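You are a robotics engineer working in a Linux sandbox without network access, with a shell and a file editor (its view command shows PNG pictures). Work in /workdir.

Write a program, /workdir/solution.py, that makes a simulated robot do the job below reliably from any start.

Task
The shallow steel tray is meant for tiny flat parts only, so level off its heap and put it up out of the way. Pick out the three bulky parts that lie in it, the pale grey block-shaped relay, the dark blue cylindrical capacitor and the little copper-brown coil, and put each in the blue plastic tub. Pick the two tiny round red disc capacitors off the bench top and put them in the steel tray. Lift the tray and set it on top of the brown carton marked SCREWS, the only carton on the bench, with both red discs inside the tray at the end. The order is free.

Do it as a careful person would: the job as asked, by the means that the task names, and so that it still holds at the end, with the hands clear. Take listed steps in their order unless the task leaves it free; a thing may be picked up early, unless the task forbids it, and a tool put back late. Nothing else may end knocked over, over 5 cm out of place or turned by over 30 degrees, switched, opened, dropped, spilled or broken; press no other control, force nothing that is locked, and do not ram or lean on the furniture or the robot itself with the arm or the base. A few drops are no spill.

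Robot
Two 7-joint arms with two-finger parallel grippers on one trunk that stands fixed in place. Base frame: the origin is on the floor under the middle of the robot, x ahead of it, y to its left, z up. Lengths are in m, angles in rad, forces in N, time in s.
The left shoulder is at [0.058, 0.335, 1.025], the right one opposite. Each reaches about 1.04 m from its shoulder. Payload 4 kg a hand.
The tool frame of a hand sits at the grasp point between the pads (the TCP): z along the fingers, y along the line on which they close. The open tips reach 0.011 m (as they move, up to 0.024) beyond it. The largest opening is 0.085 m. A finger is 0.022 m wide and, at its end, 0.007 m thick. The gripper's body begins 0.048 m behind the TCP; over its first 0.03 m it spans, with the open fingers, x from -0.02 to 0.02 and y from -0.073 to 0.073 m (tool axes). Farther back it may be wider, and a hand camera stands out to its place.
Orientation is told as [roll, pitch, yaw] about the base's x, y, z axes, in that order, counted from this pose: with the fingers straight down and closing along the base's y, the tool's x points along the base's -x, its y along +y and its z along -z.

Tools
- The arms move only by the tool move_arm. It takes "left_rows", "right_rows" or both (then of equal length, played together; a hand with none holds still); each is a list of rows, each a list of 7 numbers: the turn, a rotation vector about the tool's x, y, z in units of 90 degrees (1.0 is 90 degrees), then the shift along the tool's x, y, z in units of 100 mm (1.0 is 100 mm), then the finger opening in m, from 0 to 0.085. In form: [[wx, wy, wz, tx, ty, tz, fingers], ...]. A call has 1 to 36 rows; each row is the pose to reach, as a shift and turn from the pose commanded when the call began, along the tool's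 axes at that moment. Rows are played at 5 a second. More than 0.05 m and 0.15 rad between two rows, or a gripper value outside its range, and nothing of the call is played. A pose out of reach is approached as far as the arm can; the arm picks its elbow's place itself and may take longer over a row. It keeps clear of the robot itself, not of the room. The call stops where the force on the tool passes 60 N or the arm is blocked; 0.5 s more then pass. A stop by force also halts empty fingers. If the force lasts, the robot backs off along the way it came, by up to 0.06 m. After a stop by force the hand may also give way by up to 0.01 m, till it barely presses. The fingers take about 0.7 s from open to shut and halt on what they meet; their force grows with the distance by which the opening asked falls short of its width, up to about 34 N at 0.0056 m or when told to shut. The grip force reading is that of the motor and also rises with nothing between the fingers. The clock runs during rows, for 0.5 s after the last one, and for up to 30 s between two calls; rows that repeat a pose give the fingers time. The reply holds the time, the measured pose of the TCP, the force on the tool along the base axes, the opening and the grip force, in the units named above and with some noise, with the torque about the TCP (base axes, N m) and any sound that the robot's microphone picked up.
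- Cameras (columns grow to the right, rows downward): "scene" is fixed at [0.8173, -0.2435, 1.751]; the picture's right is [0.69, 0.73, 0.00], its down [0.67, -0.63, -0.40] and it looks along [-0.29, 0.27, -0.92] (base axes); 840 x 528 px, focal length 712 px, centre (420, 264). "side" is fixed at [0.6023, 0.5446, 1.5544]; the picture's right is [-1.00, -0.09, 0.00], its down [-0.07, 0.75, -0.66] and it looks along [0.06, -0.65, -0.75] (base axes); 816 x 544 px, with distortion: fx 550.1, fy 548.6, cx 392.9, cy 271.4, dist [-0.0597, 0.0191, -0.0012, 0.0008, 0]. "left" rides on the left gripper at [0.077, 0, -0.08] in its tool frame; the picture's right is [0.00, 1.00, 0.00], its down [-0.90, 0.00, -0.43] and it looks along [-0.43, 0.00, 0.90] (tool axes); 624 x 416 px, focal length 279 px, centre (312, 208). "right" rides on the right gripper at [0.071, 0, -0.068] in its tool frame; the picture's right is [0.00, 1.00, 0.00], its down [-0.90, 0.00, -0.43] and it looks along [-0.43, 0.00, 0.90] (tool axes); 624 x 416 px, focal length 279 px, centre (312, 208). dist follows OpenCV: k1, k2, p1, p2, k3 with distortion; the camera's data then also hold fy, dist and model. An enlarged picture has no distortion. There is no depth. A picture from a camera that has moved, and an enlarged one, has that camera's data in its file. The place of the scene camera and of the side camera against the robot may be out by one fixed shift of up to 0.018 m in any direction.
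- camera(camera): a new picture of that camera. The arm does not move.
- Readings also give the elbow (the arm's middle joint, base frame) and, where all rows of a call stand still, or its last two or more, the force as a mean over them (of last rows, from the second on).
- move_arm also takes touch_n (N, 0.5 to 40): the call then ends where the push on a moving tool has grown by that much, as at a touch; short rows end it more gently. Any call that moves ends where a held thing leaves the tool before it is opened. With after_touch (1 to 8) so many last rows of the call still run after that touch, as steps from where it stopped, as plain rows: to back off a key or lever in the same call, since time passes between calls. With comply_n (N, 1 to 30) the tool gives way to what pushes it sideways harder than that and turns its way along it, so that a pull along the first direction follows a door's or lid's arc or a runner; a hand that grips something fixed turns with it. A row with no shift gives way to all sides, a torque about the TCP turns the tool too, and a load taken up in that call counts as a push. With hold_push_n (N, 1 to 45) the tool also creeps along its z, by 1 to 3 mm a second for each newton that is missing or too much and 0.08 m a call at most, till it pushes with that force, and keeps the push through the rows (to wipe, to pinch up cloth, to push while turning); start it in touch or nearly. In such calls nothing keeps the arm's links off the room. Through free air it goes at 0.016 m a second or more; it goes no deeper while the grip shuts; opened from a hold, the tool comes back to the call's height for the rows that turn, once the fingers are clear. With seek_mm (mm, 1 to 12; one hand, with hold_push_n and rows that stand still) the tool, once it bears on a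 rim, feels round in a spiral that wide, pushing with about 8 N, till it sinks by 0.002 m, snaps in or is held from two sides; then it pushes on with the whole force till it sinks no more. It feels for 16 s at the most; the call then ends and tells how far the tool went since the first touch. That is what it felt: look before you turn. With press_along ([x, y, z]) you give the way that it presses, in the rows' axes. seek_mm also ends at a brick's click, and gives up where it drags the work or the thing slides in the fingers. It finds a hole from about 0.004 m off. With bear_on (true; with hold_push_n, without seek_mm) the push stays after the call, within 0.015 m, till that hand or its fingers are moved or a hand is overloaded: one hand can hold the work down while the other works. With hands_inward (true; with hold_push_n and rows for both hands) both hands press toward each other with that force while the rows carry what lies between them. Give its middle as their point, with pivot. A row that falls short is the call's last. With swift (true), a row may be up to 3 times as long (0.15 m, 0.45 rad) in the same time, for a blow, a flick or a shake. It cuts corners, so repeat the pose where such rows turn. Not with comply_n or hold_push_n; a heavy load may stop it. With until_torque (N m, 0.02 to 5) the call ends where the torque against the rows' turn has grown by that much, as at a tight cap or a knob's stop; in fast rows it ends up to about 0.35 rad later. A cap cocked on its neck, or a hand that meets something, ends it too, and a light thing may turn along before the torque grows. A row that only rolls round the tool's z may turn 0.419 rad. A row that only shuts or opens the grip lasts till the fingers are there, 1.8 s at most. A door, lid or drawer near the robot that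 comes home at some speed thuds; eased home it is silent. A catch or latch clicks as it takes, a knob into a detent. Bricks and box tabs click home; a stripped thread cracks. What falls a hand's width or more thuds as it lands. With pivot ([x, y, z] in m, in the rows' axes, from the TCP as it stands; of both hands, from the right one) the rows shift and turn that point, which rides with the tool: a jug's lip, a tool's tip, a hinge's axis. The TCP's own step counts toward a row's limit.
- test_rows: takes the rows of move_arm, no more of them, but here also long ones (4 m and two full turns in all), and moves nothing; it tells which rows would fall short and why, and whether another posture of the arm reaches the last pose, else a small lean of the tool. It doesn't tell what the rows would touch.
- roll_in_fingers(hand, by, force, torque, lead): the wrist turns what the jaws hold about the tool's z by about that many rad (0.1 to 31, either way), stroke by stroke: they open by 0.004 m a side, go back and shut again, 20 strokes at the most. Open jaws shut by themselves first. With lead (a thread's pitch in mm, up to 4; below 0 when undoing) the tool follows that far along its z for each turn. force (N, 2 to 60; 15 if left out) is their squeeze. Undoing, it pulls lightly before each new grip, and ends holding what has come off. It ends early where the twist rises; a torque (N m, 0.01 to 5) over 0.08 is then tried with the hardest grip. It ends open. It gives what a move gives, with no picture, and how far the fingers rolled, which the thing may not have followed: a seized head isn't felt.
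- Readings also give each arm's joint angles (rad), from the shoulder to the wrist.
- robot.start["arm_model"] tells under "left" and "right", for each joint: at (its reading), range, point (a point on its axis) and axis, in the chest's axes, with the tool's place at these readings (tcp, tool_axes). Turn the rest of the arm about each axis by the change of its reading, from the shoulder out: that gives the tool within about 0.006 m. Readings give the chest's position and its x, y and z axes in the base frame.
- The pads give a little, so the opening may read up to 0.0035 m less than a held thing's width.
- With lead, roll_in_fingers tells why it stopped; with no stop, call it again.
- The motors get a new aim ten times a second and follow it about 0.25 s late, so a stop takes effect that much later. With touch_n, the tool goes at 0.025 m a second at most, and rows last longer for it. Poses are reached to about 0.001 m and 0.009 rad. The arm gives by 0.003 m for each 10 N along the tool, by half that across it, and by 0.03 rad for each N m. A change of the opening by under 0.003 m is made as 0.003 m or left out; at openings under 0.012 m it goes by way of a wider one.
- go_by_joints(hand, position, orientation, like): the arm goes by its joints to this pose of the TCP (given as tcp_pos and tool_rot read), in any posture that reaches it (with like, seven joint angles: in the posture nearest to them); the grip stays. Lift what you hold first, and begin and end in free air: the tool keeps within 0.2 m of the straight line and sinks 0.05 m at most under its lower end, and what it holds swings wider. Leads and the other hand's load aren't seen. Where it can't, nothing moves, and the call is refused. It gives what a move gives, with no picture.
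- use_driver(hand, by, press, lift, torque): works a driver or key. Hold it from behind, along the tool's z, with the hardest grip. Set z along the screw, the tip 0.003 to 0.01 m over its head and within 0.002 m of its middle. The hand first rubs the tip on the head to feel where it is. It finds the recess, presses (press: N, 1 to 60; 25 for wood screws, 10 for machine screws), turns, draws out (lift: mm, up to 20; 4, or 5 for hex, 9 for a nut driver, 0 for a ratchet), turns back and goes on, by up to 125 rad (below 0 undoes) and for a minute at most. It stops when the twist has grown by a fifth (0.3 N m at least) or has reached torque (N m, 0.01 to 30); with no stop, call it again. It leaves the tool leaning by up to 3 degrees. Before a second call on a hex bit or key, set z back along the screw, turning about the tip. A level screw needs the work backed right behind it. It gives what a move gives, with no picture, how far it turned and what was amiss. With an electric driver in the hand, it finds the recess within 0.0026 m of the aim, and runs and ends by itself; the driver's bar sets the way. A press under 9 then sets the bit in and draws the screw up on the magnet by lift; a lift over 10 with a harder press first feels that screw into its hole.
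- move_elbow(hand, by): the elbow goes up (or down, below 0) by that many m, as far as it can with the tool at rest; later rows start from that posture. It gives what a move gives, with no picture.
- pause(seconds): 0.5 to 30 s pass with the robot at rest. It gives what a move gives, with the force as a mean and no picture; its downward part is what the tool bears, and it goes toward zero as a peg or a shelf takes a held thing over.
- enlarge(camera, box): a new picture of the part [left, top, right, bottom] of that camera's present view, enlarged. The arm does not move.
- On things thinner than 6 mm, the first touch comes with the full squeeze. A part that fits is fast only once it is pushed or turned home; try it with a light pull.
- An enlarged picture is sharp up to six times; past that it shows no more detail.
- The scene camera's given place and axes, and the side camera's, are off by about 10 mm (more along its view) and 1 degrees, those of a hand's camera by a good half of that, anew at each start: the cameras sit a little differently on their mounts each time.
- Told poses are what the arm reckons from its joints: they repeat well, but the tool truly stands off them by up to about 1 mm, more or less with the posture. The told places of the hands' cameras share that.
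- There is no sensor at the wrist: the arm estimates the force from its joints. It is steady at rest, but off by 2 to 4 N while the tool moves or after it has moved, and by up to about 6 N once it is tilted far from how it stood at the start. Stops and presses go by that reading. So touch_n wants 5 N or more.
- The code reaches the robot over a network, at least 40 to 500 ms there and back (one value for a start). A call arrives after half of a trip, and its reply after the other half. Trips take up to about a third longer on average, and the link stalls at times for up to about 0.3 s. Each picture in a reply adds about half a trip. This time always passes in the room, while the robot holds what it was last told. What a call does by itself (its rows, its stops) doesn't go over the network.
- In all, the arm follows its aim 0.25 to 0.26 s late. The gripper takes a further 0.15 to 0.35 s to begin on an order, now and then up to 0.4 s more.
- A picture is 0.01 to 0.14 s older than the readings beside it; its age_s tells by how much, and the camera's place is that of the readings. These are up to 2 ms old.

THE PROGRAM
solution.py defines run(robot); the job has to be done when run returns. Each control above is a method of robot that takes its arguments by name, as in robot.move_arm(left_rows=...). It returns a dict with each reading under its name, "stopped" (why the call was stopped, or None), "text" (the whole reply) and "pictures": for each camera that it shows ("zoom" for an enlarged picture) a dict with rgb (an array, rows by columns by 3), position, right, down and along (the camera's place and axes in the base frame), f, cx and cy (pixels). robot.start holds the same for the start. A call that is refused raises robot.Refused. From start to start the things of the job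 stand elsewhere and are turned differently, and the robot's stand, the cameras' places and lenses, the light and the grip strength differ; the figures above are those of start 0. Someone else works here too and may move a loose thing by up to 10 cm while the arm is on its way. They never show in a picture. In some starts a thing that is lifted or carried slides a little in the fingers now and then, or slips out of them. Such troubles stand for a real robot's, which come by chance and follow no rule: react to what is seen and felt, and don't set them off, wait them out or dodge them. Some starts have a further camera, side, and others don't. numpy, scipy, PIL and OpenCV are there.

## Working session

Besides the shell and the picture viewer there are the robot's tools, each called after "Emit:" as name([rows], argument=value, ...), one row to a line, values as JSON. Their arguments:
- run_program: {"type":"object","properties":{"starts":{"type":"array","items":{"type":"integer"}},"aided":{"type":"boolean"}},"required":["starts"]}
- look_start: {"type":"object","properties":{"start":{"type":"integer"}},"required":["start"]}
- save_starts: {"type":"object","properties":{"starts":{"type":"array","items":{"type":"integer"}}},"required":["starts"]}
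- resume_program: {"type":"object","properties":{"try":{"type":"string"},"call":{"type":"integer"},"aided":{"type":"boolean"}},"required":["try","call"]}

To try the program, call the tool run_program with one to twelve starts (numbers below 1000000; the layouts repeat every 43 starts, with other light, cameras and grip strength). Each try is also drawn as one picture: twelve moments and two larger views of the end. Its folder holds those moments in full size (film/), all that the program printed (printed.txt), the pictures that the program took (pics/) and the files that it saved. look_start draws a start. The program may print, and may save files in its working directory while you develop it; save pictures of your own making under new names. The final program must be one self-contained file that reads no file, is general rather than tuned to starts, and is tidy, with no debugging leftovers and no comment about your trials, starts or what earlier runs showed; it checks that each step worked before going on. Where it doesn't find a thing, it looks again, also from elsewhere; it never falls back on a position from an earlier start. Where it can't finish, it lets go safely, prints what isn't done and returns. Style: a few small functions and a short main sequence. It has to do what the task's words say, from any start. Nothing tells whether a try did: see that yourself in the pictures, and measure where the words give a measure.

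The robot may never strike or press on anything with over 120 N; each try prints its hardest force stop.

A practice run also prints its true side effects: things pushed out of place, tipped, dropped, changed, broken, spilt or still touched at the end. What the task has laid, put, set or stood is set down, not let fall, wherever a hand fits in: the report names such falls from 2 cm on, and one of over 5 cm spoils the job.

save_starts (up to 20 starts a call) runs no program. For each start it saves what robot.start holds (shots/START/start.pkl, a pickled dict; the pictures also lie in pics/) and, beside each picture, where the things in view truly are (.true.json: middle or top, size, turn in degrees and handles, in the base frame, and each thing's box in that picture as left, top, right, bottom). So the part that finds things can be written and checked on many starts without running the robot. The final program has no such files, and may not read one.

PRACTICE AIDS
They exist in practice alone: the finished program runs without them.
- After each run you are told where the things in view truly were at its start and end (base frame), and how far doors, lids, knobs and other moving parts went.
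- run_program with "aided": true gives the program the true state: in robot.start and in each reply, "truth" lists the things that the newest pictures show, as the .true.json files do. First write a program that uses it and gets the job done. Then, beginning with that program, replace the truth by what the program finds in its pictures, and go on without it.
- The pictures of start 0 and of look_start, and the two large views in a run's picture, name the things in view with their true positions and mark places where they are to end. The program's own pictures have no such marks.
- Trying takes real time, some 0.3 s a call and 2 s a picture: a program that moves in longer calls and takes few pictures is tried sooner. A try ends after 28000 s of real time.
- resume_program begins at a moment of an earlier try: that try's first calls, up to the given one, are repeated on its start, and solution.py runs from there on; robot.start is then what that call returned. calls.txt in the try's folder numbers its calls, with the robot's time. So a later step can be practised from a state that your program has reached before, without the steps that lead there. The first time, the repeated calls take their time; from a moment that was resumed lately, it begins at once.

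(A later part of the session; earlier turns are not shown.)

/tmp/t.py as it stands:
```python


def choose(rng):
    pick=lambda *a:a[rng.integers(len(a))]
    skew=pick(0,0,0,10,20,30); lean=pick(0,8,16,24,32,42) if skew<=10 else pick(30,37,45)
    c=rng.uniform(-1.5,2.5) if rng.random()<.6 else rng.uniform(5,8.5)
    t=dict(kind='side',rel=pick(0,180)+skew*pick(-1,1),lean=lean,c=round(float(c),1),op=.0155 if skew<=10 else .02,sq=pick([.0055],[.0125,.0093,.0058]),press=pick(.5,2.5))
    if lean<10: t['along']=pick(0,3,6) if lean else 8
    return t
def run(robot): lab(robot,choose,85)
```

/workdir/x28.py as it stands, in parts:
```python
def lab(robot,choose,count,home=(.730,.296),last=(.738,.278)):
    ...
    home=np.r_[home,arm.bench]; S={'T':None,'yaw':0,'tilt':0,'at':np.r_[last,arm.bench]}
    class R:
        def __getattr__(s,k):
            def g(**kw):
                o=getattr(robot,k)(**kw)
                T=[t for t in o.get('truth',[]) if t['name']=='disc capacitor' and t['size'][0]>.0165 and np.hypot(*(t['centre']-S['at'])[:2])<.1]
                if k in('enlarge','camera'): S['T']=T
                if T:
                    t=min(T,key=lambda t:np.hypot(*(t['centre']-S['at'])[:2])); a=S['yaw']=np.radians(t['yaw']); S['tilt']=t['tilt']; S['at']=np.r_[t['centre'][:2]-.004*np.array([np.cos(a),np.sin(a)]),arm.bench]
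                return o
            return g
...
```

```bash
cd /workdir && wc src/* && cat src/a_geom.py src/c_arm.py
```

```text
  159   948  6519 src/a_geom.py
  255  1552 12638 src/b_vision.py
  202  1058 10157 src/c_arm.py
  164  1093  8486 src/d_plan.py
  219  1143 10088 src/e_job.py
   86   338  5082 src/z_dev.py
 1085  6132 52970 total
"""Move the tray's bulky parts to the tub, put the two red discs in the tray, set it on the carton.

Everything is found with the hand cameras, which are first calibrated against the bench top.
Poses are 4x4 matrices in the base frame; lengths are in m and angles in rad.
"""
import contextlib
import itertools
import warnings
from dataclasses import dataclass, replace

import cv2
import numpy as np
from scipy.optimize import least_squares
from scipy.spatial import ConvexHull
from scipy.spatial.transform import Rotation

UP = np.array([0.0, 0.0, 1.0])
WRIST, REACH = 0.3095, 0.722    # TCP to wrist, and farthest wrist from the shoulder
MOST_SPIN = np.radians(128)     # of the camera's side, away from straight outward
USUAL_POSTURE = [0, 0.4, -0.6, 1.4, 0.2, 1.4, 2.5]
HALF_PAD, WIDE = 0.011, 0.085
HOVER = 0.06                    # the last look is taken this far back from a grip
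HIGH, LOW = 0.15, 0.09          # heights of travel above the bench: over the carton, over the rest
BENCH_GUESS = 0.76              # only aims the first pictures; the height is then measured
THIN_LITTER, LITTER = 0.0025, 0.0065    # the heights of resistors and wires, and of screws
ATTEMPTS = 7
FELL_SHORT = "the arm fell short"

# Survey pictures: aim x, aim y (mirrored for the right hand), distance, spin and lean in degrees.
SURVEY = [(0.72, 0.22, 0.34, -110, 10), (0.72, 0.10, 0.28, -55, 15), (0.74, 0.05, 0.36, 0, 25),
          (0.74, 0.30, 0.36, 0, 25), (0.68, 0.25, 0.30, 55, 15), (0.74, 0.20, 0.34, 105, 10)]


@dataclass(frozen=True)
class Shape:
    """How a kind of thing looks; a tone is log(R/G), log(G/B), log brightness against the bench."""
    name: str
    size: tuple         # length, width, height
    outline: float      # the height at which its outline shows from above
    tone: tuple
    spread: tuple       # how far its tone may stray
    least_score: float
    zoom: float = 1.0   # of the close looks
    bite: float = 0.0   # the height at which the pads are centred on it
    wall: float = 0.0   # thickness of wall and floor, if it is hollow

    @property
    def bulky(self):
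        return self.size[0] > 0.05


TRAY = Shape("tray", (.130, .090, .020), .019, (-.08, -.12, 0), (.07, .07, 9), .8, 1, .011, .004)
TUB = Shape("tub", (.130, .070, .040), .040, (-.28, -.62, 0), (.2, .25, 9), .8, wall=.005)
CARTON = Shape("carton", (.190, .150, .090), .090, (.09, .15, .25), (.06, .07, .5), .65)
RELAY = Shape("relay", (.028, .020, .022), .022, (-.07, -.17, .5), (.05, .05, .25), .8, 1.6, .009)
COIL = Shape("coil", (.016, .011, .011), .006, (.40, .21, 0), (.17, .17, 9), .8, 1.6, .005)
CAPACITOR = Shape("capacitor", (.030, .014, .014), .007, (-.10, -.60, -.3), (.08, .2, .5), .8, 1.6, .006)
DISC = Shape("disc", (.009, .009, .004), .002, (.78, 0, 0), (.27, .2, 9), .9, 3, .0007)


@dataclass(frozen=True)
class Thing:
    """A thing as it was seen: the middle of its foot and the heading of its length."""
    shape: Shape
    foot: np.ndarray
    yaw: float = 0.0
    score: float = 0.0

    @property
    def pose(self):
        return frame(self.foot, Rotation.from_euler("z", self.yaw))

    @property
    def floor(self):
        """The middle of the surface on which other things lie in it or on it."""
        return self.foot + (self.shape.wall or self.shape.size[2]) * UP

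    def covers(self, points, margin=0.0):
        """Which of the points are within its footprint, grown by the margin."""
        local = np.abs(apply(np.linalg.inv(self.pose), points))
        return (local[..., :2] < np.array(self.shape.size[:2]) / 2 + margin).all(-1)

    def takes(self, shape, points):
        """At which of the points a thing of that shape would be well in it or on it."""
        return self.covers(points, -shape.size[1] / 4)


# ---------------------------------------------------------------- geometry

def frame(position, rotation):
    """Poses from positions and rotations, one or many."""
    matrix = rotation.as_matrix()
    poses = np.zeros(matrix.shape[:-2] + (4, 4))
    poses[..., :3, :3], poses[..., :3, 3], poses[..., 3, 3] = matrix, position, 1
    return poses


def attitude(heading, lean=0.0, roll=0.0):
    """Fingers down, with the camera's side toward the heading and the fingers leaning that way."""
    angles = np.broadcast_arrays(heading, -lean, roll + np.pi)
    return Rotation.from_euler("ZYX", np.stack(angles, -1))


def apply(poses, points):
    if poses.ndim == 2:
        return points @ poses[:3, :3].T + poses[:3, 3]
    return points @ poses[:, :3, :3].transpose(0, 2, 1) + poses[:, None, :3, 3]


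def shifted(poses, offset):
    poses = poses.copy()
    poses[..., :3, 3] += offset
    return poses


def backed(poses, distance):
    return shifted(poses, -np.asarray(distance)[..., None] * poses[..., :3, 2])


def wrap(angle, period=2 * np.pi):
    return (angle + period / 2) % period - period / 2


def plane(centre, half, cell):
    """A level square grid of points; its rows run along x and its columns along y."""
    steps = np.arange(-round(half / cell), round(half / cell) + 1) * cell
    return centre + np.stack(np.broadcast_arrays(steps[:, None], steps, 0.0), -1)


def combinations(*choices):
    return np.array(list(itertools.product(*choices))).T


def block(low, high, spacing):
    """Points that fill a box."""
    counts = np.ceil(np.abs(np.subtract(high, low)) / spacing).astype(int) + 1
    return combinations(*map(np.linspace, low, high, counts)).T


def tip(opening):
    """How far the finger tips reach beyond the TCP."""
    return np.sqrt(0.0572 ** 2 - (opening / 2 - 0.005) ** 2) - 0.0332


def fingers(opening):
    """Points on the fingers, as a list of convex pieces from the pads back to the links."""
    inner, end = opening / 2, tip(opening)
    boxes = [((-.011, inner, end), (.011, inner + .007, end - .004), .002),
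             ((-.011, inner, end - .004), (.011, inner + .007, end - .036), .007),
             ((-.007, inner + .008, end - .006), (.007, inner + .013, end - .036), .007),
             ((-.012, inner + .010, end - .039), (.012, inner + .021, end - .042), .011),
             ((-.014, inner + .005, end - .044), (.014, inner + .031, end - .05), .01),
             ((-.020, 0, -.045), (.020, max(.062, inner + .031), -.07), .02)]
    return [block(*box) * (1, side, 1) for box in boxes for side in (-1, 1)]


def gripper(opening):
    """Points on the fingers, the gripper's body and its camera."""
    return np.vstack([*fingers(opening), block((-.04, -.04, -.095), (.093, .04, -.08), .027)])


# ---------------------------------------------------------------- moving

class Arm:
    """One arm with its gripper and its hand camera."""

    def __init__(self, robot, side):
        self.robot, self.side, self.reading = robot, side, robot.start
        self.sign = 1 if side == "left" else -1
        self.shoulder = np.add(robot.start["chest position"], (0.058, 0.335 * self.sign, 0))
        self.mount = np.linalg.inv(self.pose) @ camera_pose(robot.start["pictures"][side])
        self.calibration = None     # the mount's error and the bench's tone
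        self.bench = BENCH_GUESS
        self.opening = WIDE
        self.load = None
        self.left_at = None         # where the last load was let go or lost

    @property
    def pose(self):
        turn = Rotation.from_euler("xyz", self.reading[f"{self.side}_tool_rot"])
        return frame(self.reading[f"{self.side}_tcp_pos"], turn * Rotation.from_euler("y", np.pi))

    @property
    def width(self):
        return self.reading[f"{self.side}_grip_width"]

    def holds(self, grip):
        gone = "left the tool" in (self.reading["stopped"] or "")
        pressing = self.reading[f"{self.side}_grip_force"] > 1.5
        return pressing and not gone and 0.0012 + 0.7 * grip.squeeze < self.width < grip.width + 0.014

    def bearing(self, points):
        return np.arctan2(points[..., 1] - self.shoulder[1], points[..., 0] - self.shoulder[0])

    def wrist(self, poses):
        return poses[..., :3, 3] - WRIST * poses[..., :3, 2] - self.shoulder

    def reaches(self, poses):
        heading = np.arctan2(poses[..., 1, 0], poses[..., 0, 0])
        spin = wrap(heading - self.bearing(poses[..., :3, 3]))
        return (np.linalg.norm(self.wrist(poses), axis=-1) < REACH) & (abs(spin) < MOST_SPIN)

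    def drawn_in(self, pose):
        """The pose, moved toward the shoulder if it is out of reach."""
        wrist = self.wrist(pose)
        allowed = np.sqrt((REACH + 0.006) ** 2 - wrist[2] ** 2) / np.hypot(*wrist[:2])
        return shifted(pose, min(allowed - 1, 0) * wrist * (1, 1, 0))

    def unfold(self, pose):
        """A pose as place, lean and spin, which can be blended without overwinding the wrist."""
        axis = np.cross(pose[:3, 2], UP)
        lean = axis / np.sinc(np.arccos(min(-pose[2, 2], 1)) / np.pi)
        x, y, _ = Rotation.from_rotvec(-lean).apply(pose[:3, 0])
        middle = self.bearing(pose[:3, 3]) - 0.4 * self.sign
        return np.r_[pose[:3, 3], lean, middle + wrap(np.arctan2(y, x) - middle)]

    def go(self, *waypoints, step=0.04, rest=2, **guard):
        """Move through the waypoints; returns why the move was stopped, or None."""
        path = []
        for start, end in itertools.pairwise(map(self.unfold, [self.pose, *waypoints])):
            count = max(np.linalg.norm((end - start)[:3]) / step,
                        np.linalg.norm((end - start)[3:]) / (3 * max(step, 0.01)))
            path += list(np.linspace(start, end, int(count) + 2)[1:])
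        path = np.array(path + path[-1:] * rest)
        poses = frame(path[:, :3], Rotation.from_rotvec(path[:, 3:6]) * attitude(path[:, 6]))
        for chunk in np.array_split(poses, len(poses) // 36 + 1):
            moves = np.linalg.inv(self.pose) @ chunk
            turns = Rotation.from_matrix(moves[:, :3, :3]).as_rotvec() / (np.pi / 2)
            rows = np.column_stack([turns, moves[:, :3, 3] * 10, np.full(len(chunk), self.opening)])
            self.reading = self.robot.move_arm(**{f"{self.side}_rows": rows.tolist()}, **guard)
            if self.load and not self.holds(self.load.grip):
                self.forget_load()
                return "the load is gone"
            if self.reading["stopped"]:
                return self.reading["stopped"]
            if np.linalg.norm(self.unfold(self.pose) - self.unfold(chunk[-1])) > 0.03:
                return FELL_SHORT
        return None

    def travel(self, target, height=HIGH, opening=None):
        """Go up, across with the TCP at least this high above the bench, and down to the target."""
        if self.reading[f"{self.side}_joint angles"][1] < 0 and not self.load:
            self.unwind()
        up, over = (self.drawn_in(shifted(pose, max(self.bench + height - pose[2, 3], 0) * UP))
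                    for pose in (self.pose, target))
        if self.load or opening in (None, self.opening):
            return self.go(up, over, self.drawn_in(target), step=0.02 if self.load else 0.04)
        self.go(up, rest=0)
        self.opening = opening
        return self.go(over, rest=3) or self.go(self.drawn_in(target))

    def unwind(self):
        """Go back to the starting pose in the usual posture, where the shoulder is far from its stops."""
        position, orientation = (self.robot.start[f"{self.side}_{name}"] for name in ("tcp_pos", "tool_rot"))
        self.go(self.drawn_in(shifted(self.pose, (position[2] - self.pose[2, 3]) * UP)))
        with contextlib.suppress(self.robot.Refused):
            self.reading = self.robot.go_by_joints(hand=self.side, position=position,
                                                   orientation=orientation, like=USUAL_POSTURE)

    def park(self):
        self.travel(frame((0.48, 0.45 * self.sign, self.bench + 0.3), attitude(0.0)), opening=WIDE)

    def set_fingers(self, opening):
        self.opening = opening
        self.go(self.pose, rest=4)

    def touch_down(self, pose, force=5):
        """Go gently along the fingers till they meet something; returns how far above the pose."""
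        self.go(backed(pose, 0.006), step=0.005, rest=0, touch_n=force + 3)
        self.go(backed(pose, -0.006), step=0.0015, rest=0, touch_n=force)
        return self.pose[2, 3] - pose[2, 3]

    def take(self, thing, grip, pose):
        """Feel for the floor beside the thing, grip it and lift it a little; let go if that fails."""
        if self.touch_down(pose) < 0.006:
            self.go(backed(self.pose, -0.0005 if thing.shape is DISC else thing.shape.bite / 4))
            self.set_fingers(grip.squeeze)
            if self.holds(grip):
                self.load = Load(thing, grip, self.pose)
                self.go(self.drawn_in(shifted(self.pose, 0.015 * UP)), step=0.005)
        if not self.load:
            self.let_go(grip.width + grip.slack)

    def forget_load(self):
        if self.load:
            self.left_at, self.load = apply(self.pose, self.load.points.mean(0)), None

    def let_go(self, opening):
        self.forget_load()
        self.set_fingers(opening)
        self.go(backed(self.pose, 0.045), step=0.015, rest=0)

    def put_back(self):
        """Return the load, if there is one, to where it was taken from."""
        if load := self.load:
            self.travel(backed(load.taken, HOVER))
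            self.touch_down(load.taken)
            self.let_go(load.release)

    def viewpoint(self, point, distance, spin=0.0, lean=0.445):
        """The pose that puts the camera this far from the point; by default right above it."""
        bearing = self.bearing(point)
        pose = frame(point, attitude(bearing, lean) * Rotation.from_euler("z", -spin))
        camera = pose @ self.mount
        return shifted(pose, point - camera[:3, 3] - distance * camera[:3, 2])

    def look(self, point=None, zoom=1, masked=True):
        """A picture from where the hand is, enlarged round the point."""
        pose = self.pose
        head = pose @ self.mount
        if zoom == 1:
            picture = self.robot.camera(camera=self.side)["pictures"][self.side]
        else:
            whole = View(self.robot.start["pictures"][self.side], head, [])
            whole.camera, size = head, np.array(whole.rgb.shape[1::-1])
            middle = whole.pixels(point).clip(size / zoom / 2, size - size / zoom / 2)
            box = np.r_[middle - size / zoom / 2, middle + size / zoom / 2].astype(int).tolist()
            picture = self.robot.enlarge(camera=self.side, box=box)["pictures"]["zoom"]
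        pieces = fingers(self.width) + ([self.load.points] if self.load else [])
        view = View(picture, head, [apply(pose, piece) for piece in pieces if masked])
        return view.develop(*self.calibration) if self.calibration else view

    def look_past_fingers(self, point, zoom):
        """A picture for exact aiming: its camera is placed by the finger tips that it shows."""
        tips = apply(self.pose, np.array([HALF_PAD, 0, tip(self.width)]))
        view = self.look((point + tips) / 2, zoom, masked=False)
        view.camera = shifted(view.camera, -finger_offset(view, self.pose, self.width))
        return view

    def overlook(self, point, zoom):
        """Three pictures from above the point; a held tray stays level and off to the side."""
        above, spread = self.viewpoint(point, 0.26), 0.025
        if self.load and self.load.thing.shape is TRAY:
            offset = (point - self.pose[:3, 3]) * (1, 1, 0) + 0.05 * UP
            above, spread = shifted(self.pose, offset), 0.07
        views = []
        for offset in ((0, -1, 0), (0, 1, 0), (-1.8, 0, 0)):
            self.travel(shifted(above, spread * np.array(offset)), opening=WIDE)
            views.append(self.look(point, zoom))
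        return views

    def survey(self, nearer=0.0):
        """Wide pictures of this arm's side of the bench, from several sides."""
        views = []
        for x, y, distance, spin, lean in SURVEY:
            point = np.array([x - nearer, y * self.sign, self.bench])
            self.travel(self.viewpoint(point, distance, *np.radians([spin * self.sign, lean])),
                        opening=WIDE)
            views.append(self.look())
        return views

    def calibrate(self):
        """Survey the bench till the camera's mount and the bench's height are known."""
        views = []
        for nearer in (0, 0.03, -0.03):
            views += self.survey(nearer)
            if result := fit_mount(views):
                error, points = result
                self.calibration, self.bench = (error, bench_tone(views, error, points)), points[0, 2]
                return [view.develop(*self.calibration) for view in views]
        return []
```

```bash
cd /workdir && cat src/d_plan.py src/e_job.py
```

```text
# ---------------------------------------------------------------- choosing poses

@dataclass(frozen=True)
class Grip:
    """A way to take a thing: the spot between the pads and their heading, in the thing's frame."""
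    spot: tuple
    heading: float
    width: float
    slack: float = 0.010    # the fingers come down this much wider
    squeeze: float = 0.0    # the opening asked for to hold it
    cost: float = 0.0
    leans: tuple = (0, 45)  # least and most lean, most skew and most roll, in degrees
    skew: int = 10
    roll: int = 10

    def tilts(self):
        """Every allowed flip, skew, lean and roll of the hand."""
        leans = np.arange(self.leans[0], self.leans[1] + 1, 2.5)
        return np.radians(combinations((0, 180), range(-self.skew, self.skew + 1, 5),
                                       {*leans, *-leans}, range(-self.roll, self.roll + 1, 5)))


ENDWISE = np.pi / 2
GRIPS = {
    RELAY: [Grip((0, 0), 0, .020), Grip((0, 0), ENDWISE, .028, cost=.2)],
    COIL: [Grip((0, 0), 0, .0115), Grip((0, 0), 0, .0115, .005, cost=.2),
           Grip((0, 0), ENDWISE, .018, .018, cost=1.5)],
    CAPACITOR: [Grip((0, 0), 0, .0145), Grip((0, 0), 0, .0145, .005, cost=.2),
                Grip((0, 0), ENDWISE, .033, .018, cost=1.5)],
    # A disc is taken across its leads, or endwise; a pad's corner alone is the more forgiving.
    DISC: [Grip((x, 0), 0, .009, slack, .0055, cost + 40 * abs(x - .003), (30, 45), skew, roll=0)
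           for x in (.001, .003, .005, .007)
           for slack, skew, cost in ((.0065, 10, 0), (.004, 5, .15), (.011, 35, .2))]
    + [Grip((x, 0), 0, .009, slack, .0055, cost, (0, 28), skew=5, roll=0)
       for x in (.001, .008) for slack, cost in ((.0065, .35), (.004, .5))]
    + [Grip((.004, 0), ENDWISE, .0165, slack, .012, cost, (0, 30), skew=5, roll=0)
       for slack, cost in ((.0075, .9), (.0045, 1.1))],
    TRAY: [Grip((x, y), 0, .003, .014, cost=12 * abs(x), skew=0, roll=0)
           for x in (-.03, -.015, 0, .015, .03) for y in (-.043, .043)]
    + [Grip((x, y), ENDWISE, .003, .014, cost=.4 + 12 * abs(y), skew=0, roll=0)
       for x in (-.063, .063) for y in (-.015, 0, .015)],
}


@dataclass(frozen=True)
class Load:
    """What a hand holds: the thing as it lay, the grip, and the tool's pose as it was taken."""
    thing: Thing
    grip: Grip
    taken: np.ndarray

    @property
    def points(self):
        """Points on the thing, in the tool's frame."""
        length, width, height = self.thing.shape.size
        box = block((-length / 2, -width / 2, 0), (length / 2, width / 2, height), length / 8)
        return apply(np.linalg.inv(self.taken) @ self.thing.pose, box)

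    @property
    def release(self):
        return self.grip.width + 0.007


def distance_to(mask, cell):
    return cv2.distanceTransform(np.uint8(~mask), cv2.DIST_L2, 5) * cell


class Terrain:
    """How crowded the space above a spot is, in layers that are thinnest near the floor."""
    CELL, HALF, HEIGHT, LAYERS = 0.001, 0.13, 0.1, 60

    def __init__(self, centre, things, views=(), target=None):
        self.centre, grid = centre, plane(centre, self.HALF, self.CELL)
        top, gap = np.zeros(grid.shape[:2]), 1.0
        if target:
            top = relief(views, plane(target.foot, self.HALF, self.CELL)) + target.foot[2]
            top[target.covers(grid, 0.006 if target.shape.bulky else 0.002)] = 0
        if target and target.shape is DISC:
            fine = plane(target.foot, self.HALF, self.CELL / 3)
            gap = distance_to(litter(views, target, fine), self.CELL / 3)[::3, ::3]
        for thing in sorted(things, key=lambda thing: thing.foot[2]):
            top[thing.covers(grid)] = thing.foot[2] + thing.shape.size[2]
            top[thing.covers(grid, -thing.shape.wall)] = thing.floor[2]
        self.crowding = np.zeros((self.LAYERS + 1, *top.shape))
        for layer in range(self.LAYERS):
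            height = self.HEIGHT * (layer / self.LAYERS) ** 2
            solid = top > centre[2] + max(height, 0.002)
            room = distance_to(solid, self.CELL) - distance_to(~solid, self.CELL)
            self.crowding[layer] = 3 * (1 - room / (0.0045 + height / 20)).clip(0, 3) ** 2
            for litter_height, weight in ((THIN_LITTER, 4), (LITTER, 0.5)):
                room = np.hypot(gap, max(height - litter_height, 0))
                self.crowding[layer] += weight * (1 - room / 0.003).clip(0) ** 2

    def cost(self, points):
        x, y, z = np.moveaxis(points - self.centre, -1, 0)
        index = np.array([np.sqrt(abs(z) / self.HEIGHT) * self.LAYERS,
                          (x + self.HALF) / self.CELL + 0.5, (y + self.HALF) / self.CELL + 0.5])
        cells = np.ravel_multi_index(index.astype(int), self.crowding.shape, mode="clip")
        return self.crowding.take(cells).max(-1, initial=0)


def cheapest(arm, terrain, poses, costs, points, failed):
    """Slide the poses down to the floor; the cost and pose of the best that is in reach and new."""
    corners = points[ConvexHull(points).vertices]
    lowest = (poses[:, 2, :3] @ corners.T).min(1) + poses[:, 2, 3]
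    poses = backed(poses, (lowest - terrain.centre[2]) / poses[:, 2, 2])
    for pose in failed:
        difference = (poses - pose)[:, :3] * (1, 3, 1, 70)
        costs = costs + 0.8 * np.exp(-(difference ** 2).sum((1, 2)))
    order = np.argsort(costs)
    order = order[arm.reaches(poses[order])]
    least, best = np.inf, None
    for chunk in np.array_split(order, len(order) // 500 + 1):
        for some in (points[:0], points[::23], points):
            totals = costs[chunk] + terrain.cost(apply(poses[chunk], some))
            chunk, totals = chunk[totals < least], totals[totals < least]
        if len(chunk):
            least, best = totals.min(), poses[chunk[totals.argmin()]]
    return least, best


def plan_pick(arm, terrain, thing, failed, least_lean=0.0):
    """The pose and grip of the clearest way to take the thing."""
    plans = []
    for grip in GRIPS[thing.shape]:
        flip, skew, lean, roll = grip.tilts()
        poses = frame(apply(thing.pose, np.r_[grip.spot, thing.shape.bite]),
                      attitude(thing.yaw + grip.heading + flip + skew, lean, roll))
        from_corner = np.minimum(thing.shape.bite / 2 / np.sin(abs(lean) + 1e-6), HALF_PAD)
        poses = shifted(poses, np.copysign(HALF_PAD - from_corner, lean)[:, None] * poses[:, :3, 0])
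        costs = (grip.cost + 2 * (abs(lean) - 0.3) ** 2 + 0.1 * (lean < 0) + 4 * skew ** 2
                 + 12 * roll ** 2 + 30 * (least_lean - lean).clip(0) * (least_lean > 0))
        points = np.vstack([gripper(grip.width + grip.slack), *fingers(grip.width)[:4]])
        plans.append((*cheapest(arm, terrain, poses, costs, points, failed), grip))
    return min(plans, key=lambda plan: plan[0])[1:]


def plan_put(arm, terrain, container, spots, failed):
    """The clearest pose that sets the load on one of the spots (x, y, cost) of the container."""
    load = arm.load
    _, lean, roll = Rotation.from_matrix(load.taken[:3, :3] * (1, -1, -1)).as_euler("ZYX")
    tilts = [0] if load.thing.shape is TRAY else [-20, -10, 0, 10, 20]
    heading, more_lean, more_roll = np.radians(combinations(range(0, 360, 10), tilts, tilts))
    heading += container.yaw
    poses = frame(container.floor + load.thing.shape.size[2] / 2 * UP,
                  attitude(heading, more_lean - lean, more_roll + roll))
    poses = shifted(poses, -poses[:, :3, :3] @ load.points.mean(0))
    costs = 2 * (more_lean ** 2 + more_roll ** 2) + 0.03 * wrap(heading - arm.bearing(container.foot)) ** 2
    poses = np.vstack([shifted(poses, container.pose[:3, :2] @ spot[:2]) for spot in spots])
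    costs = np.concatenate([costs + spot[2] for spot in spots])
    way_in = [load.points - (0, 0, back) for back in (0, 0.015, 0.03)]
    return cheapest(arm, terrain, poses, costs, np.vstack([gripper(load.release), *way_in]), failed)[1]


def free_spots(container, contents):
    """Spots (x, y, cost) in the container: the tub is filled from its ends, others from the middle."""
    if container.shape is TUB:
        x, y = combinations(np.linspace(-.048, .048, 33), np.linspace(-.012, .012, 5))
        return np.column_stack([x, y, 20 * (.048 - abs(x)) * (len(contents) < 2)])
    x, y = combinations(np.linspace(-.03, .03, 5), (-.015, 0, .015))
    points = apply(container.pose, np.column_stack([x, y, 0 * x]))
    return np.column_stack([x, y, 15 * np.hypot(x, y) + ~outside(contents, 0.018)(points)])


# ---------------------------------------------------------------- the job

PARTS = (RELAY, COIL, CAPACITOR)
MAY_HOLD = {TUB: PARTS, TRAY: (*PARTS, DISC, DISC), CARTON: (TRAY,)}


class Scene:
    """What is known about the bench, and the ways of looking at it with the arm in use."""

    def __init__(self, robot):
        self.left, self.right = Arm(robot, "left"), Arm(robot, "right")
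        self.arm = self.left
        self.known = {}         # the latest sight of each kind of thing
        self.contents = {container: [] for container in MAY_HOLD}
        self.first_survey, self.last_survey = {}, {}
        self.followed_up = []   # the matches in the last survey that have had a close look

    def fixtures(self, but=None):
        return [thing for shape, thing in self.known.items() if shape.bulky and shape is not but]

    def grounded(self, thing):
        """The thing, standing on whatever is under it."""
        under = [box.floor[2] for box in self.fixtures(thing.shape) if box.covers(thing.foot)
                 and (not thing.shape.bulky or thing.shape in MAY_HOLD[box.shape])]
        return replace(thing, foot=np.r_[thing.foot[:2], max(under, default=self.arm.bench)])

    def use(self, arm):
        """Change to this arm, and calibrate its camera if it is new to the job."""
        if arm is not self.arm:
            self.arm.park()
            self.arm = arm
        if not arm.calibration:
            self.first_survey[arm] = self.last_survey[arm] = arm.calibrate()
        return arm.calibration is not None

    def candidates(self, shape, allowed):
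        """Where to look for a thing: where it last was, then by the last survey, then by a new one."""
        arm = self.arm
        if shape in self.known:
            yield self.known[shape]
        for fresh in (False, True):
            areas = [(np.array([0.75, 0.15 * arm.sign, arm.bench]), 0.42)]
            if fresh:
                self.last_survey[arm], self.followed_up = arm.survey(), []
                areas += [(box.floor, 0.12) for box in self.fixtures() if shape is not CARTON
                          and box.shape is CARTON]
            for centre, radius in areas:
                found = matches(self.last_survey[arm], shape, centre, radius, allowed,
                                self.followed_up, sure=0.6)
                yield from itertools.islice(found, 7 if shape is DISC else 3 if fresh else 1)

    def is_genuine(self, thing, views):
        """False for look-alikes: red things that aren't discs, and parts never seen in the tray."""
        if thing.shape is DISC:
            return is_round(views, thing)
        if thing.shape.bulky or any(box.covers(thing.foot) for box in self.fixtures(CARTON)):
            return True
        return not locate(self.first_survey[self.arm], thing.shape, thing.foot, 0.005, sure=0.6)

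    def find(self, shape, allowed=anywhere):
        """The thing as seen from close above, and those views; (None, None) if it is nowhere."""
        for guess in self.candidates(shape, allowed):
            point = self.grounded(guess).foot
            views = self.arm.overlook(point, shape.zoom)
            found = matches(views, shape, point, min(0.2 / shape.zoom - 0.03, 0.13), allowed, [])
            for thing in itertools.islice(found, 3):
                if self.is_genuine(thing, views):
                    yaw = lead_heading(views, thing) if shape is DISC else thing.yaw
                    self.known[shape] = self.grounded(replace(thing, yaw=yaw))
                    return self.known[shape], views
        return None, None

    def look_into(self, container, views):
        """Note what lies in or on the container."""
        box, found = self.known[container], []
        for shape in MAY_HOLD[container]:
            free = outside(found, 0.003)
            thing = locate(views, shape, box.floor, 0.08, lambda p: box.takes(shape, p) & free(p),
                           sure=0.78 if container is TUB else 1)
            found += [thing] if thing else []
        self.contents[container] = found

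    def count(self, shape, container):
        """How many things of the shape a new look shows in the container."""
        if container is CARTON and not self.arm.load:   # a tray on top would hide too much of it
            views = self.arm.overlook(self.known[CARTON].foot, CARTON.zoom)
        elif not (views := self.find(container)[1]):
            return 0
        self.look_into(container, views)
        return sum(thing.shape is shape for thing in self.contents[container])


def confirm(arm, thing):
    """One more look from where the hand is: the thing as it lies now, or None if it has moved."""
    shape = thing.shape
    views = [(arm.look_past_fingers if shape is DISC else arm.look)(thing.foot, shape.zoom)]
    if shape.bulky:
        here = best_fit(views, shape, thing.foot, 0.005, 0.002, [thing.yaw])
        rival = best_fit(views, shape, thing.foot, 0.11, 0.002, thing.yaw + np.linspace(-.6, .6, 9))
        return thing if here.score > max(0.25, rival.score - 0.25) else None
    seen = locate(views, shape, thing.foot, 0.02, sure=0.8)
    if seen and np.linalg.norm(seen.foot - thing.foot) < 0.004:
        if shape is DISC or abs(wrap(seen.yaw - thing.yaw, np.pi)) < 0.2:
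            return replace(thing, foot=seen.foot)
    return None


def plan_among_neighbours(scene, thing, views, failed):
    """A pose and a grip for the thing that keep clear of all that the views show."""
    arm, least_lean = scene.arm, 0.0
    tray = scene.known[TRAY]
    if thing.shape is TRAY:
        far = np.linalg.norm((scene.known[CARTON].foot - arm.shoulder)[:2])
        least_lean = np.arcsin(np.clip((far - 0.68) / WRIST, 0, 0.6))
    elif tray.covers(thing.foot, 0.1) and (tray := locate(views, TRAY, tray.foot, 0.11)):
        scene.known[TRAY] = tray
        scene.look_into(TRAY, views)
    thing = scene.grounded(thing)
    others = scene.fixtures(thing.shape)
    others += [part for part in scene.contents[TRAY]
               if thing.shape is TRAY or not part.covers(thing.foot)]
    terrain = Terrain(thing.foot + thing.shape.wall * UP, others, views, thing)
    return plan_pick(arm, terrain, thing, failed, least_lean)


def pick(scene, thing, views, failed):
    """Try once to take the thing; returns whether it is held."""
    arm = scene.arm
    pose, grip = plan_among_neighbours(scene, thing, views, failed)
    if pose is None:
        return False
    failed.append(pose)
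    arm.travel(backed(pose, HOVER), opening=grip.width + grip.slack)
    if seen := confirm(arm, thing):
        arm.take(scene.grounded(seen), grip, shifted(pose, seen.foot - thing.foot))
    return arm.load is not None


def set_down(scene, box, failed, trusted):
    """Try once to set the load down; it is let go only on the container's floor."""
    arm, shape, contents = scene.arm, scene.arm.load.thing.shape, scene.contents[box.shape]
    terrain = Terrain(box.floor, scene.fixtures(shape) + contents)
    pose = plan_put(arm, terrain, box, free_spots(box, contents), failed)
    if pose is None:
        return
    way = np.linspace(arm.pose[:3, 3], pose[:3, 3], 20)
    past_carton = scene.known[CARTON].covers(way, 0.045).any()
    arm.travel(backed(pose, HOVER), HIGH if past_carton else LOW)
    if arm.load and (trusted or confirm(arm, box)):
        above = arm.touch_down(pose, 9 if shape is TRAY else 5)
        if not -0.005 < above < 0.012 * (1 + len(failed)):
            failed.append(pose)
        elif arm.load and (trusted or confirm(arm, box)):
            arm.let_go(arm.load.release)


def put(scene, container):
    """Set the load down in the container, looking for that again if it seems to have moved."""
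    arm, load, failed, trusted = scene.arm, scene.arm.load, [], False
    for _ in range(4):
        box = scene.known[container]
        if arm.load:
            set_down(scene, box, failed, trusted)
        if arm.load:
            scene.count(load.thing.shape, container)
            trusted = np.linalg.norm(scene.known[container].foot - box.foot) < 0.01
    arm.put_back()
    scene.known[load.thing.shape] = replace(load.thing, foot=arm.left_at)


def deliver(scene, shape, container, wanted=1):
    """Bring things of the shape to the container till that many are seen in it."""
    failed, misses, there = [], 0, 0
    for _ in range(ATTEMPTS * wanted):
        thing, views = scene.find(shape, lambda points: ~scene.known[container].takes(shape, points))
        if thing:
            if not pick(scene, thing, views, failed):
                continue
            put(scene, container)
            failed.clear()
        before, there = there, scene.count(shape, container)
        misses += thing is None
        if there >= wanted or misses == 2:
            break
        if there > before:
            scene.known.pop(shape, None)
    return there >= wanted


def work(scene, todo):
    """Do the steps, striking each off the list once it is seen to be done."""
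    if not (scene.use(scene.right) and all(scene.find(shape)[0] for shape in (CARTON, TUB, TRAY))):
        return
    for shape in PARTS:
        scene.known[shape] = Thing(shape, scene.known[TRAY].floor)
        if deliver(scene, shape, TUB):
            todo.remove(f"{shape.name} in the tub")
    filled = scene.use(scene.left) and deliver(scene, DISC, TRAY, 2)
    scene.use(scene.right)
    if deliver(scene, TRAY, CARTON):
        todo.remove("tray on the carton")
    if filled and (scene.count(DISC, TRAY) == 2 or deliver(scene, DISC, TRAY, 2)):
        todo.remove("both discs in the tray")


def run(robot):
    warnings.simplefilter("ignore", RuntimeWarning)     # unseen points are NaN on purpose
    scene = Scene(robot)
    todo = [f"{shape.name} in the tub" for shape in PARTS]
    todo += ["both discs in the tray", "tray on the carton"]
    try:
        work(scene, todo)
    except robot.Refused as reason:
        print("The robot refused a call:", reason)
    scene.arm.put_back()
    scene.arm.park()
    print("Not done: " + ", ".join(todo) if todo else "All done.")
```

```bash
cd /workdir && python3 - <<'E'
s=open('x28.py').read()
s=s.replace("    class R:\n","    class R:\n        start=robot.start; Refused=robot.Refused\n")
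open('x28.py','w').write(s)
E
cat src/[a-d]_*.py x28.py /tmp/t.py > solution.py; cp /tmp/t.py choose28.py; python3 -m py_compile solution.py; cat src/b_vision.py
```

```text
# ---------------------------------------------------------------- seeing

def tones(rgb):
    red, green, blue = np.log(rgb.astype(np.float32) + 8).transpose(2, 0, 1)
    return np.dstack([red - green, green - blue, (red + green + blue) / 3])


def camera_pose(picture):
    axes = np.column_stack([picture[axis] for axis in ("right", "down", "along")])
    return frame(picture["position"], Rotation.from_matrix(axes))


def blur(image, sigma):
    return cv2.GaussianBlur(image, (0, 0), sigma)


class View:
    """A hand camera's picture; hidden lists the convex pieces of the hand and its load."""

    def __init__(self, picture, head, hidden):
        self.rgb, self.focal = picture["rgb"], picture["f"]
        self.centre = np.array([picture["cx"], picture["cy"]]) - 0.5
        self.head, self.hidden = head, hidden
        self.camera = self.told = camera_pose(picture)
        self.tone = None

    def corrected(self, error):
        """The camera's true pose, given the shift and turn of its mount."""
        mount = frame(error[:3], Rotation.from_rotvec(error[3:6]))
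        return self.head @ mount @ np.linalg.inv(self.head) @ self.told

    def develop(self, error, bench_tone):
        """Apply the calibration and blank out what the hand hides."""
        self.camera = self.corrected(error)
        mask = np.zeros(self.rgb.shape[:2], np.uint8)
        for points in self.hidden:
            hull = cv2.convexHull(self.pixels(points).astype(np.int32))
            cv2.fillConvexPoly(mask, hull, 1)
            cv2.polylines(mask, [hull], True, 1, int(self.focal / 25))
        self.tone = blur(tones(self.rgb) - np.float32(bench_tone), 0.6)
        self.tone[mask > 0] = np.nan
        return self

    def pixels(self, points):
        local = apply(np.linalg.inv(self.camera), points)
        return self.focal * local[..., :2] / np.maximum(local[..., 2:], 0.01) + self.centre

    def sample(self, grid):
        """The tones at a grid of points; NaN where the picture doesn't show them."""
        return cv2.remap(self.tone, self.pixels(grid).astype(np.float32), None,
                         cv2.INTER_LINEAR, borderValue=[np.nan] * 3)


def matched_rays(views):
    """For each feature that two views share: their indices, and its ray in either camera."""
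    sift = cv2.SIFT_create(2000, contrastThreshold=0.015, enable_precise_upscale=True)
    features = [sift.detectAndCompute(cv2.cvtColor(view.rgb, cv2.COLOR_RGB2GRAY), None)
                for view in views]
    pairs, rays = [], []
    for pair in itertools.combinations(range(len(views)), 2):
        for best, second in cv2.BFMatcher().knnMatch(*(features[i][1] for i in pair), k=2):
            if best.distance < 0.8 * second.distance:
                pairs.append(pair)
                rays.append([[*(features[i][0][k].pt - views[i].centre) / views[i].focal, 1]
                             for i, k in zip(pair, (best.queryIdx, best.trainIdx))])
    return np.array(pairs), np.array(rays)


def fit_mount(views):
    """The error of the camera's mount and points on the bench top, or None if the views don't agree."""
    pairs, rays = matched_rays(views)

    def sights(error, chosen):
        cameras = np.array([view.corrected(error) for view in views])[pairs[chosen]]
        return cameras[..., :3, 3], np.einsum("nkab,nkb->nka", cameras[..., :3, :3], rays[chosen])

    def crossings(error, chosen=slice(None)):
        origin, ray = sights(error, chosen)
        normal, base = np.cross(ray[:, 0], ray[:, 1]), origin[:, 1] - origin[:, 0]
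        area = np.linalg.norm(normal, axis=1)
        depth = (np.cross(base, ray[:, 1]) * normal).sum(1) / area ** 2
        return (base * normal).sum(1) / area, origin[:, 0, 2] + depth * ray[:, 0, 2]

    def on_bench(error):
        origin, ray = sights(error, likely)
        return origin + ray * ((error[6] - origin[..., 2]) / ray[..., 2])[..., None]

    gap, height = crossings(np.zeros(6))
    likely = (abs(gap) < 0.025) & (abs(height - BENCH_GUESS) < 0.15)
    rough = least_squares(lambda error: crossings(error, likely)[0] * 1000, np.zeros(6),
                          loss="cauchy", f_scale=0.5, x_scale=0.01, bounds=(-0.04, 0.04)).x
    gap, height = crossings(rough)
    likely &= abs(gap) < 0.0015
    bench = max(height[likely], key=lambda z: (abs(height[likely] - z) < 0.002).sum(), default=0)
    likely &= abs(height - bench) < 0.003
    if likely.sum() < 60:
        return None
    fit = least_squares(lambda error: np.diff(on_bench(error)[..., :2], axis=1).ravel() * 1000,
                        [*rough, bench], loss="cauchy", f_scale=0.4, x_scale=0.01)
    return (fit.x[:6], on_bench(fit.x)[:, 0]) if np.median(abs(fit.fun)) < 0.5 else None


def bench_tone(views, error, points):
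    """The usual tone of the bench top round those of its points that lie straight ahead."""
    points = points[np.argsort(abs(points[:, 1]))[:len(points) // 4]]
    patches = points[:, None] + block((-0.008, -0.008, 0), (0.008, 0.008, 0), 0.004)
    return np.nanmedian([view.develop(error, 0).sample(patches) for view in views], (0, 1, 2))


def finger_offset(view, tool, opening):
    """How far from their reckoned place the picture shows the plain faces of the two finger tips."""
    edges = np.linalg.norm(np.gradient(blur(tones(view.rgb), 1.5), axis=(0, 1)), axis=(0, 3)) ** 0.5
    offsets = block((-0.003, -0.003, 0), (0.003, 0.003, 0), 0.0001) @ tool[:3, :3].T

    def strength(*corners):
        points = block(*corners, 0.0007) + (HALF_PAD, opening / 2, tip(opening) - 0.003)
        points = apply(tool, np.vstack([points, points * (1, -1, 1)])) + offsets[:, None]
        return cv2.remap(edges, np.float32(view.pixels(points)), None, cv2.INTER_LINEAR).mean(1)

    sides = sum(strength((0, y, -.001), (0, y, -.006)) for y in (.0018, .0067))
    end, face = strength((0, .0005, 0), (0, .006, 0)), strength((0, .003, -.001), (0, .0055, -.005))
    return offsets[(sides + 2 * end - 3 * face).argmax()]


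def evidence(views, shape, grid, cell):
    """Over all views: how like the shape each point is coloured, and the tone's steps in x, y."""
    reach = max(1, round(0.0007 / cell))
    total = seen = 0
    for view in views:
        tone = view.sample(grid)
        likeness = np.exp(-(((tone - shape.tone) / shape.spread) ** 2).sum(-1) / 2)
        steps = [np.roll(tone, reach, axis) - np.roll(tone, -reach, axis) for axis in (0, 1)]
        layers = np.dstack([np.float32(likeness), *steps])
        total, seen = total + np.nan_to_num(layers), seen + np.uint8(np.isfinite(layers))
    return total / (np.float32(0.75) * seen + 0.25 * len(views))


def outline_scores(layers, yaw, length, width):
    """How well a rectangle of this size (in cells) fits at each cell, by colour and by edges."""
    size = layers.shape[:2]
    turn = cv2.getRotationMatrix2D(((size[0] - 1) / 2,) * 2, -np.degrees(yaw), 1)
    layers = cv2.warpAffine(layers, turn, size)

    def mean(image, rows, columns):
        return cv2.blur(image, (int(columns) // 2 * 2 + 1, int(rows) // 2 * 2 + 1))

    def edges(steps, rows, columns, axis, span):
        strength = np.linalg.norm(mean(steps, rows, columns), axis=-1)
        strength /= strength + 0.2
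        return sum(np.roll(strength, side * round(span / 2), axis) for side in (-1, 1))

    rim = 0.25 * width + 2
    share = length * width / ((length + rim) * (width + rim))
    inside = mean(layers[..., 0], length, width)
    around = (mean(layers[..., 0], length + rim, width + rim) - share * inside) / (1 - share)
    along = np.float32(np.cos(yaw)) * layers[..., 1:4] + np.float32(np.sin(yaw)) * layers[..., 4:]
    across = np.float32(np.cos(yaw)) * layers[..., 4:] - np.float32(np.sin(yaw)) * layers[..., 1:4]
    sides = edges(along, 1, 0.7 * width, 0, length) + edges(across, 0.8 * length, 1, 1, width)
    return cv2.warpAffine(inside - around + sides / 4, turn, size, flags=cv2.WARP_INVERSE_MAP | 1)


def anywhere(points):
    return np.ones(points.shape[:-1], bool)


def outside(things, margin):
    """A test for points that none of the things covers."""
    return lambda points: anywhere(points) & ~np.any([t.covers(points, margin) for t in things], 0)


def best_fit(views, shape, centre, radius, cell, yaws, allowed=anywhere):
    length, width, _ = shape.size
    grid = plane(centre, radius + 0.8 * length, cell)
    layers = evidence(views, shape, grid + shape.outline * UP, cell)
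    barred = (np.linalg.norm(grid - centre, axis=-1) > radius) | ~allowed(grid)
    fits = []
    for yaw in yaws:
        scores = outline_scores(layers, yaw, length / cell, width / cell)
        scores[barred] = -1
        fits.append(Thing(shape, grid.reshape(-1, 3)[scores.argmax()], yaw, scores.max()))
    return max(fits, key=lambda thing: thing.score)


def locate(views, shape, centre, radius, allowed=anywhere, sure=1.0):
    """The best match for the shape standing at the centre's height within the radius, or None."""
    cell = min(shape.size[1] / 9, 0.002)
    turns = 1 if shape is DISC else 45 if shape.bulky else 12
    rough = best_fit(views, shape, centre, radius, cell, np.arange(turns) * np.pi / turns, allowed)
    yaws = rough.yaw + np.linspace(-1, 1, min(turns, 13)) * np.pi / turns
    fine = best_fit(views, shape, rough.foot, 2.5 * cell, cell / 4, yaws, allowed)
    return fine if fine.score > sure * shape.least_score else None


def matches(views, shape, centre, radius, allowed, seen, sure=1.0):
    """Matches for the shape, best first; each is added to those seen, which are left out."""
    def unseen(points):
        return allowed(points) & outside([t for t in seen if t.shape is shape], 0.008)(points)

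    while thing := locate(views, shape, centre, radius, unseen, sure):
        seen.append(thing)
        yield thing


def is_round(views, disc):
    """Whether the red patch is a disc of the right size, and not a switch or a wire."""
    cell = 0.0004
    red = evidence(views, DISC, plane(disc.foot + DISC.outline * UP, 0.011, cell), cell)[..., 0] > 0.3
    if red.sum() < 100:
        return False
    narrow, wide = 4 * cell * np.sqrt(np.linalg.eigvalsh(np.cov(np.nonzero(red))))
    return 0.0075 < narrow and wide < 0.0125 and wide < 1.35 * narrow


def lead_heading(views, disc):
    """The way that a disc's two bright wire leads point."""
    cell, headings = 0.0002, np.radians(np.arange(0, 360, 2))[:, None]
    grid = plane(disc.foot + 0.002 * UP, 0.015, cell)
    blue = [view.sample(grid) @ np.float32([-1 / 3, -2 / 3, 1]) for view in views]
    thin = np.nanmean([cv2.morphologyEx(blur(image, 0.8), cv2.MORPH_TOPHAT, np.ones((7, 7)))
                       for image in blue], 0)
    thin = np.sqrt(np.nan_to_num(thin, posinf=0, neginf=0).clip(0))
    out = np.linspace(0.0055, 0.012, 20)
    support = 1.0
    for side in (-1, 1):
        lead = (out + 1j * side * (0.001 + 0.075 * out)) * np.exp(1j * headings) / cell
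        columns, rows = (np.float32(part + len(grid) // 2) for part in (lead.imag, lead.real))
        support = support * cv2.remap(thin, columns, rows, cv2.INTER_LINEAR).mean(1)
    return headings[support.argmax(), 0]


def relief(views, grid):
    """How high the bulky things stand above the grid, by stereo."""
    heights, costs = np.arange(0, 0.05, 0.002), []
    for height in heights:
        samples = [view.sample(grid + height * UP) for view in views]
        gaps = [first - second for first, second in itertools.combinations(samples, 2)]
        gap = np.nanmean([abs(gap - np.nanmedian(gap[::4, ::4], (0, 1))).sum(-1) for gap in gaps], 0)
        costs.append(blur(np.nan_to_num(gap, nan=np.nanmedian(gap)), 1.5))
    costs = np.array(costs)
    costs[1:] = 1.25 * costs[1:] + np.median(costs[0]) * (0.2 + 15 * heights[1:, None, None])
    tall = cv2.morphologyEx(np.float32(heights[costs.argmin(0)]), cv2.MORPH_OPEN, np.ones((7, 7)))
    return tall * (tall > LITTER)


def litter(views, disc, grid):
    """Where small things lie round the disc: their edges are crisp, the bench's marks soft or tiny."""
    samples = [view.sample(grid + 0.0015 * UP) for view in views]
    detail = [blur(np.linalg.norm(tone - blur(tone, 1.5), axis=-1), 1.5) for tone in samples]
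    ahead, aside, _ = np.moveaxis(apply(np.linalg.inv(disc.pose), grid), -1, 0)
    own = (np.hypot(ahead, aside) < 0.0066) | (abs(ahead - 0.007) < 0.007) & (abs(aside) < 0.0042)
    _, labels, stats, _ = cv2.connectedComponentsWithStats(np.uint8((np.nanmean(detail, 0) > 0.04) & ~own))
    areas = stats[labels, cv2.CC_STAT_AREA] * np.linalg.norm(grid[1, 0] - grid[0, 0]) ** 2
    return cv2.erode(np.uint8((labels > 0) & (areas > 0.000009)), np.ones((3, 3))) > 0
```

Emit:
run_program(starts=[273], aided=true)

```text
start 273: the program ran to its end; ended at 1240 s after 758 calls; force stops 0; side effects: none; picture: runs/029_start273/film.png
truly, at the start (base frame, m): relay middle [0.77, -0.01, 0.775], turned -180.0 degrees; blue parts tub middle [0.84, -0.175, 0.78], turned -150.0 degrees; capacitor middle [0.692, -0.006, 0.771], turned -90.0 degrees; choke coil middle [0.734, -0.012, 0.77], turned -180.0 degrees; disc capacitor middle [0.738, 0.278, 0.762], turned -53.0 degrees; parts tray middle [0.73, -0.01, 0.77], turned 175.0 degrees; disc capacitor middle [0.793, 0.08, 0.762], turned 63.0 degrees; spares box middle [0.64, -0.201, 0.805], turned 12.0 degrees; far socket switch middle [0.573, 0.345, 0.798], turned to -10.0 degrees (shut -10.0, open 10.0); black plug adapter middle [0.564, 0.401, 0.812], turned -120.0 degrees; iron rest middle [0.615, 0.12, 0.782], turned -92.0 degrees; heat sink middle [0.624, 0.284, 0.775], turned -130.0 degrees; mains switch middle [0.528, -0.284, 0.637], turned to 10.0 degrees (shut -10.0, open 10.0); middle socket switch middle [0.595, 0.383, 0.798], turned to -10.0 degrees (shut -10.0, open 10.0); extension board middle [0.578, 0.393, 0.778], turned -120.0 degrees; orange iron plug middle [0.59, 0.434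, 0.808], turned -120.0 degrees
truly, at the end (base frame, m): relay middle [0.77, -0.01, 0.775], turned -180.0 degrees; blue parts tub middle [0.84, -0.175, 0.78], turned -150.0 degrees; capacitor middle [0.692, -0.006, 0.771], turned -90.0 degrees; choke coil middle [0.734, -0.012, 0.77], turned -180.0 degrees; disc capacitor middle [0.654, 0.305, 0.762], turned -142.0 degrees; parts tray middle [0.73, -0.01, 0.77], turned 175.0 degrees; disc capacitor middle [0.793, 0.08, 0.762], turned 63.0 degrees; spares box middle [0.64, -0.201, 0.805], turned 12.0 degrees; far socket switch middle [0.573, 0.345, 0.798], turned to -10.0 degrees (shut -10.0, open 10.0); middle socket switch middle [0.595, 0.383, 0.798], turned to -10.0 degrees (shut -10.0, open 10.0); black plug adapter middle [0.564, 0.401, 0.812], turned -120.0 degrees; heat sink middle [0.624, 0.285, 0.775], turned -130.0 degrees; soldering iron middle [0.621, 0.35, 0.773], turned -123.0 degrees; near socket switch middle [0.616, 0.419, 0.798], turned to -10.0 degrees (shut -10.0, open 10.0); orange iron plug middle [0.59, 0.434, 0.808], turned -120.0 degrees; diode middle [0.672, 0.331, 0.761], turned -62.0 degrees
truly, parts that move: far socket switch turns from -10 (shut) to 10 (open) degrees: -10 at the start, -10 to -10 on the way, -10 at the end; mains switch turns from -10 (shut) to 10 (open) degrees: 10 at the start, 10 to 10 on the way, 10 at the end; middle socket switch turns from -10 (shut) to 10 (open) degrees: -10 at the start, -10 to -10 on the way, -10 at the end; tester switch turns from -10 (shut) to 10 (open) degrees: -10 at the start, -10 to -10 on the way, -10 at the end; red slider slides from 0 (shut) to 12 (open) mm: -0 at the start, -0 to -0 on the way, -0 at the end; sprung battery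 contact slides from 0 (shut) to 4 (open) mm: -0 at the start, -0 to -0 on the way, -0 at the end; black test button slides from 0 (shut) to 1 (open) mm: -0 at the start, -0 to -0 on the way, -0 at the end; near socket switch turns from -10 (shut) to 10 (open) degrees: -10 at the start, -10 to -10 on the way, -10 at the end
```

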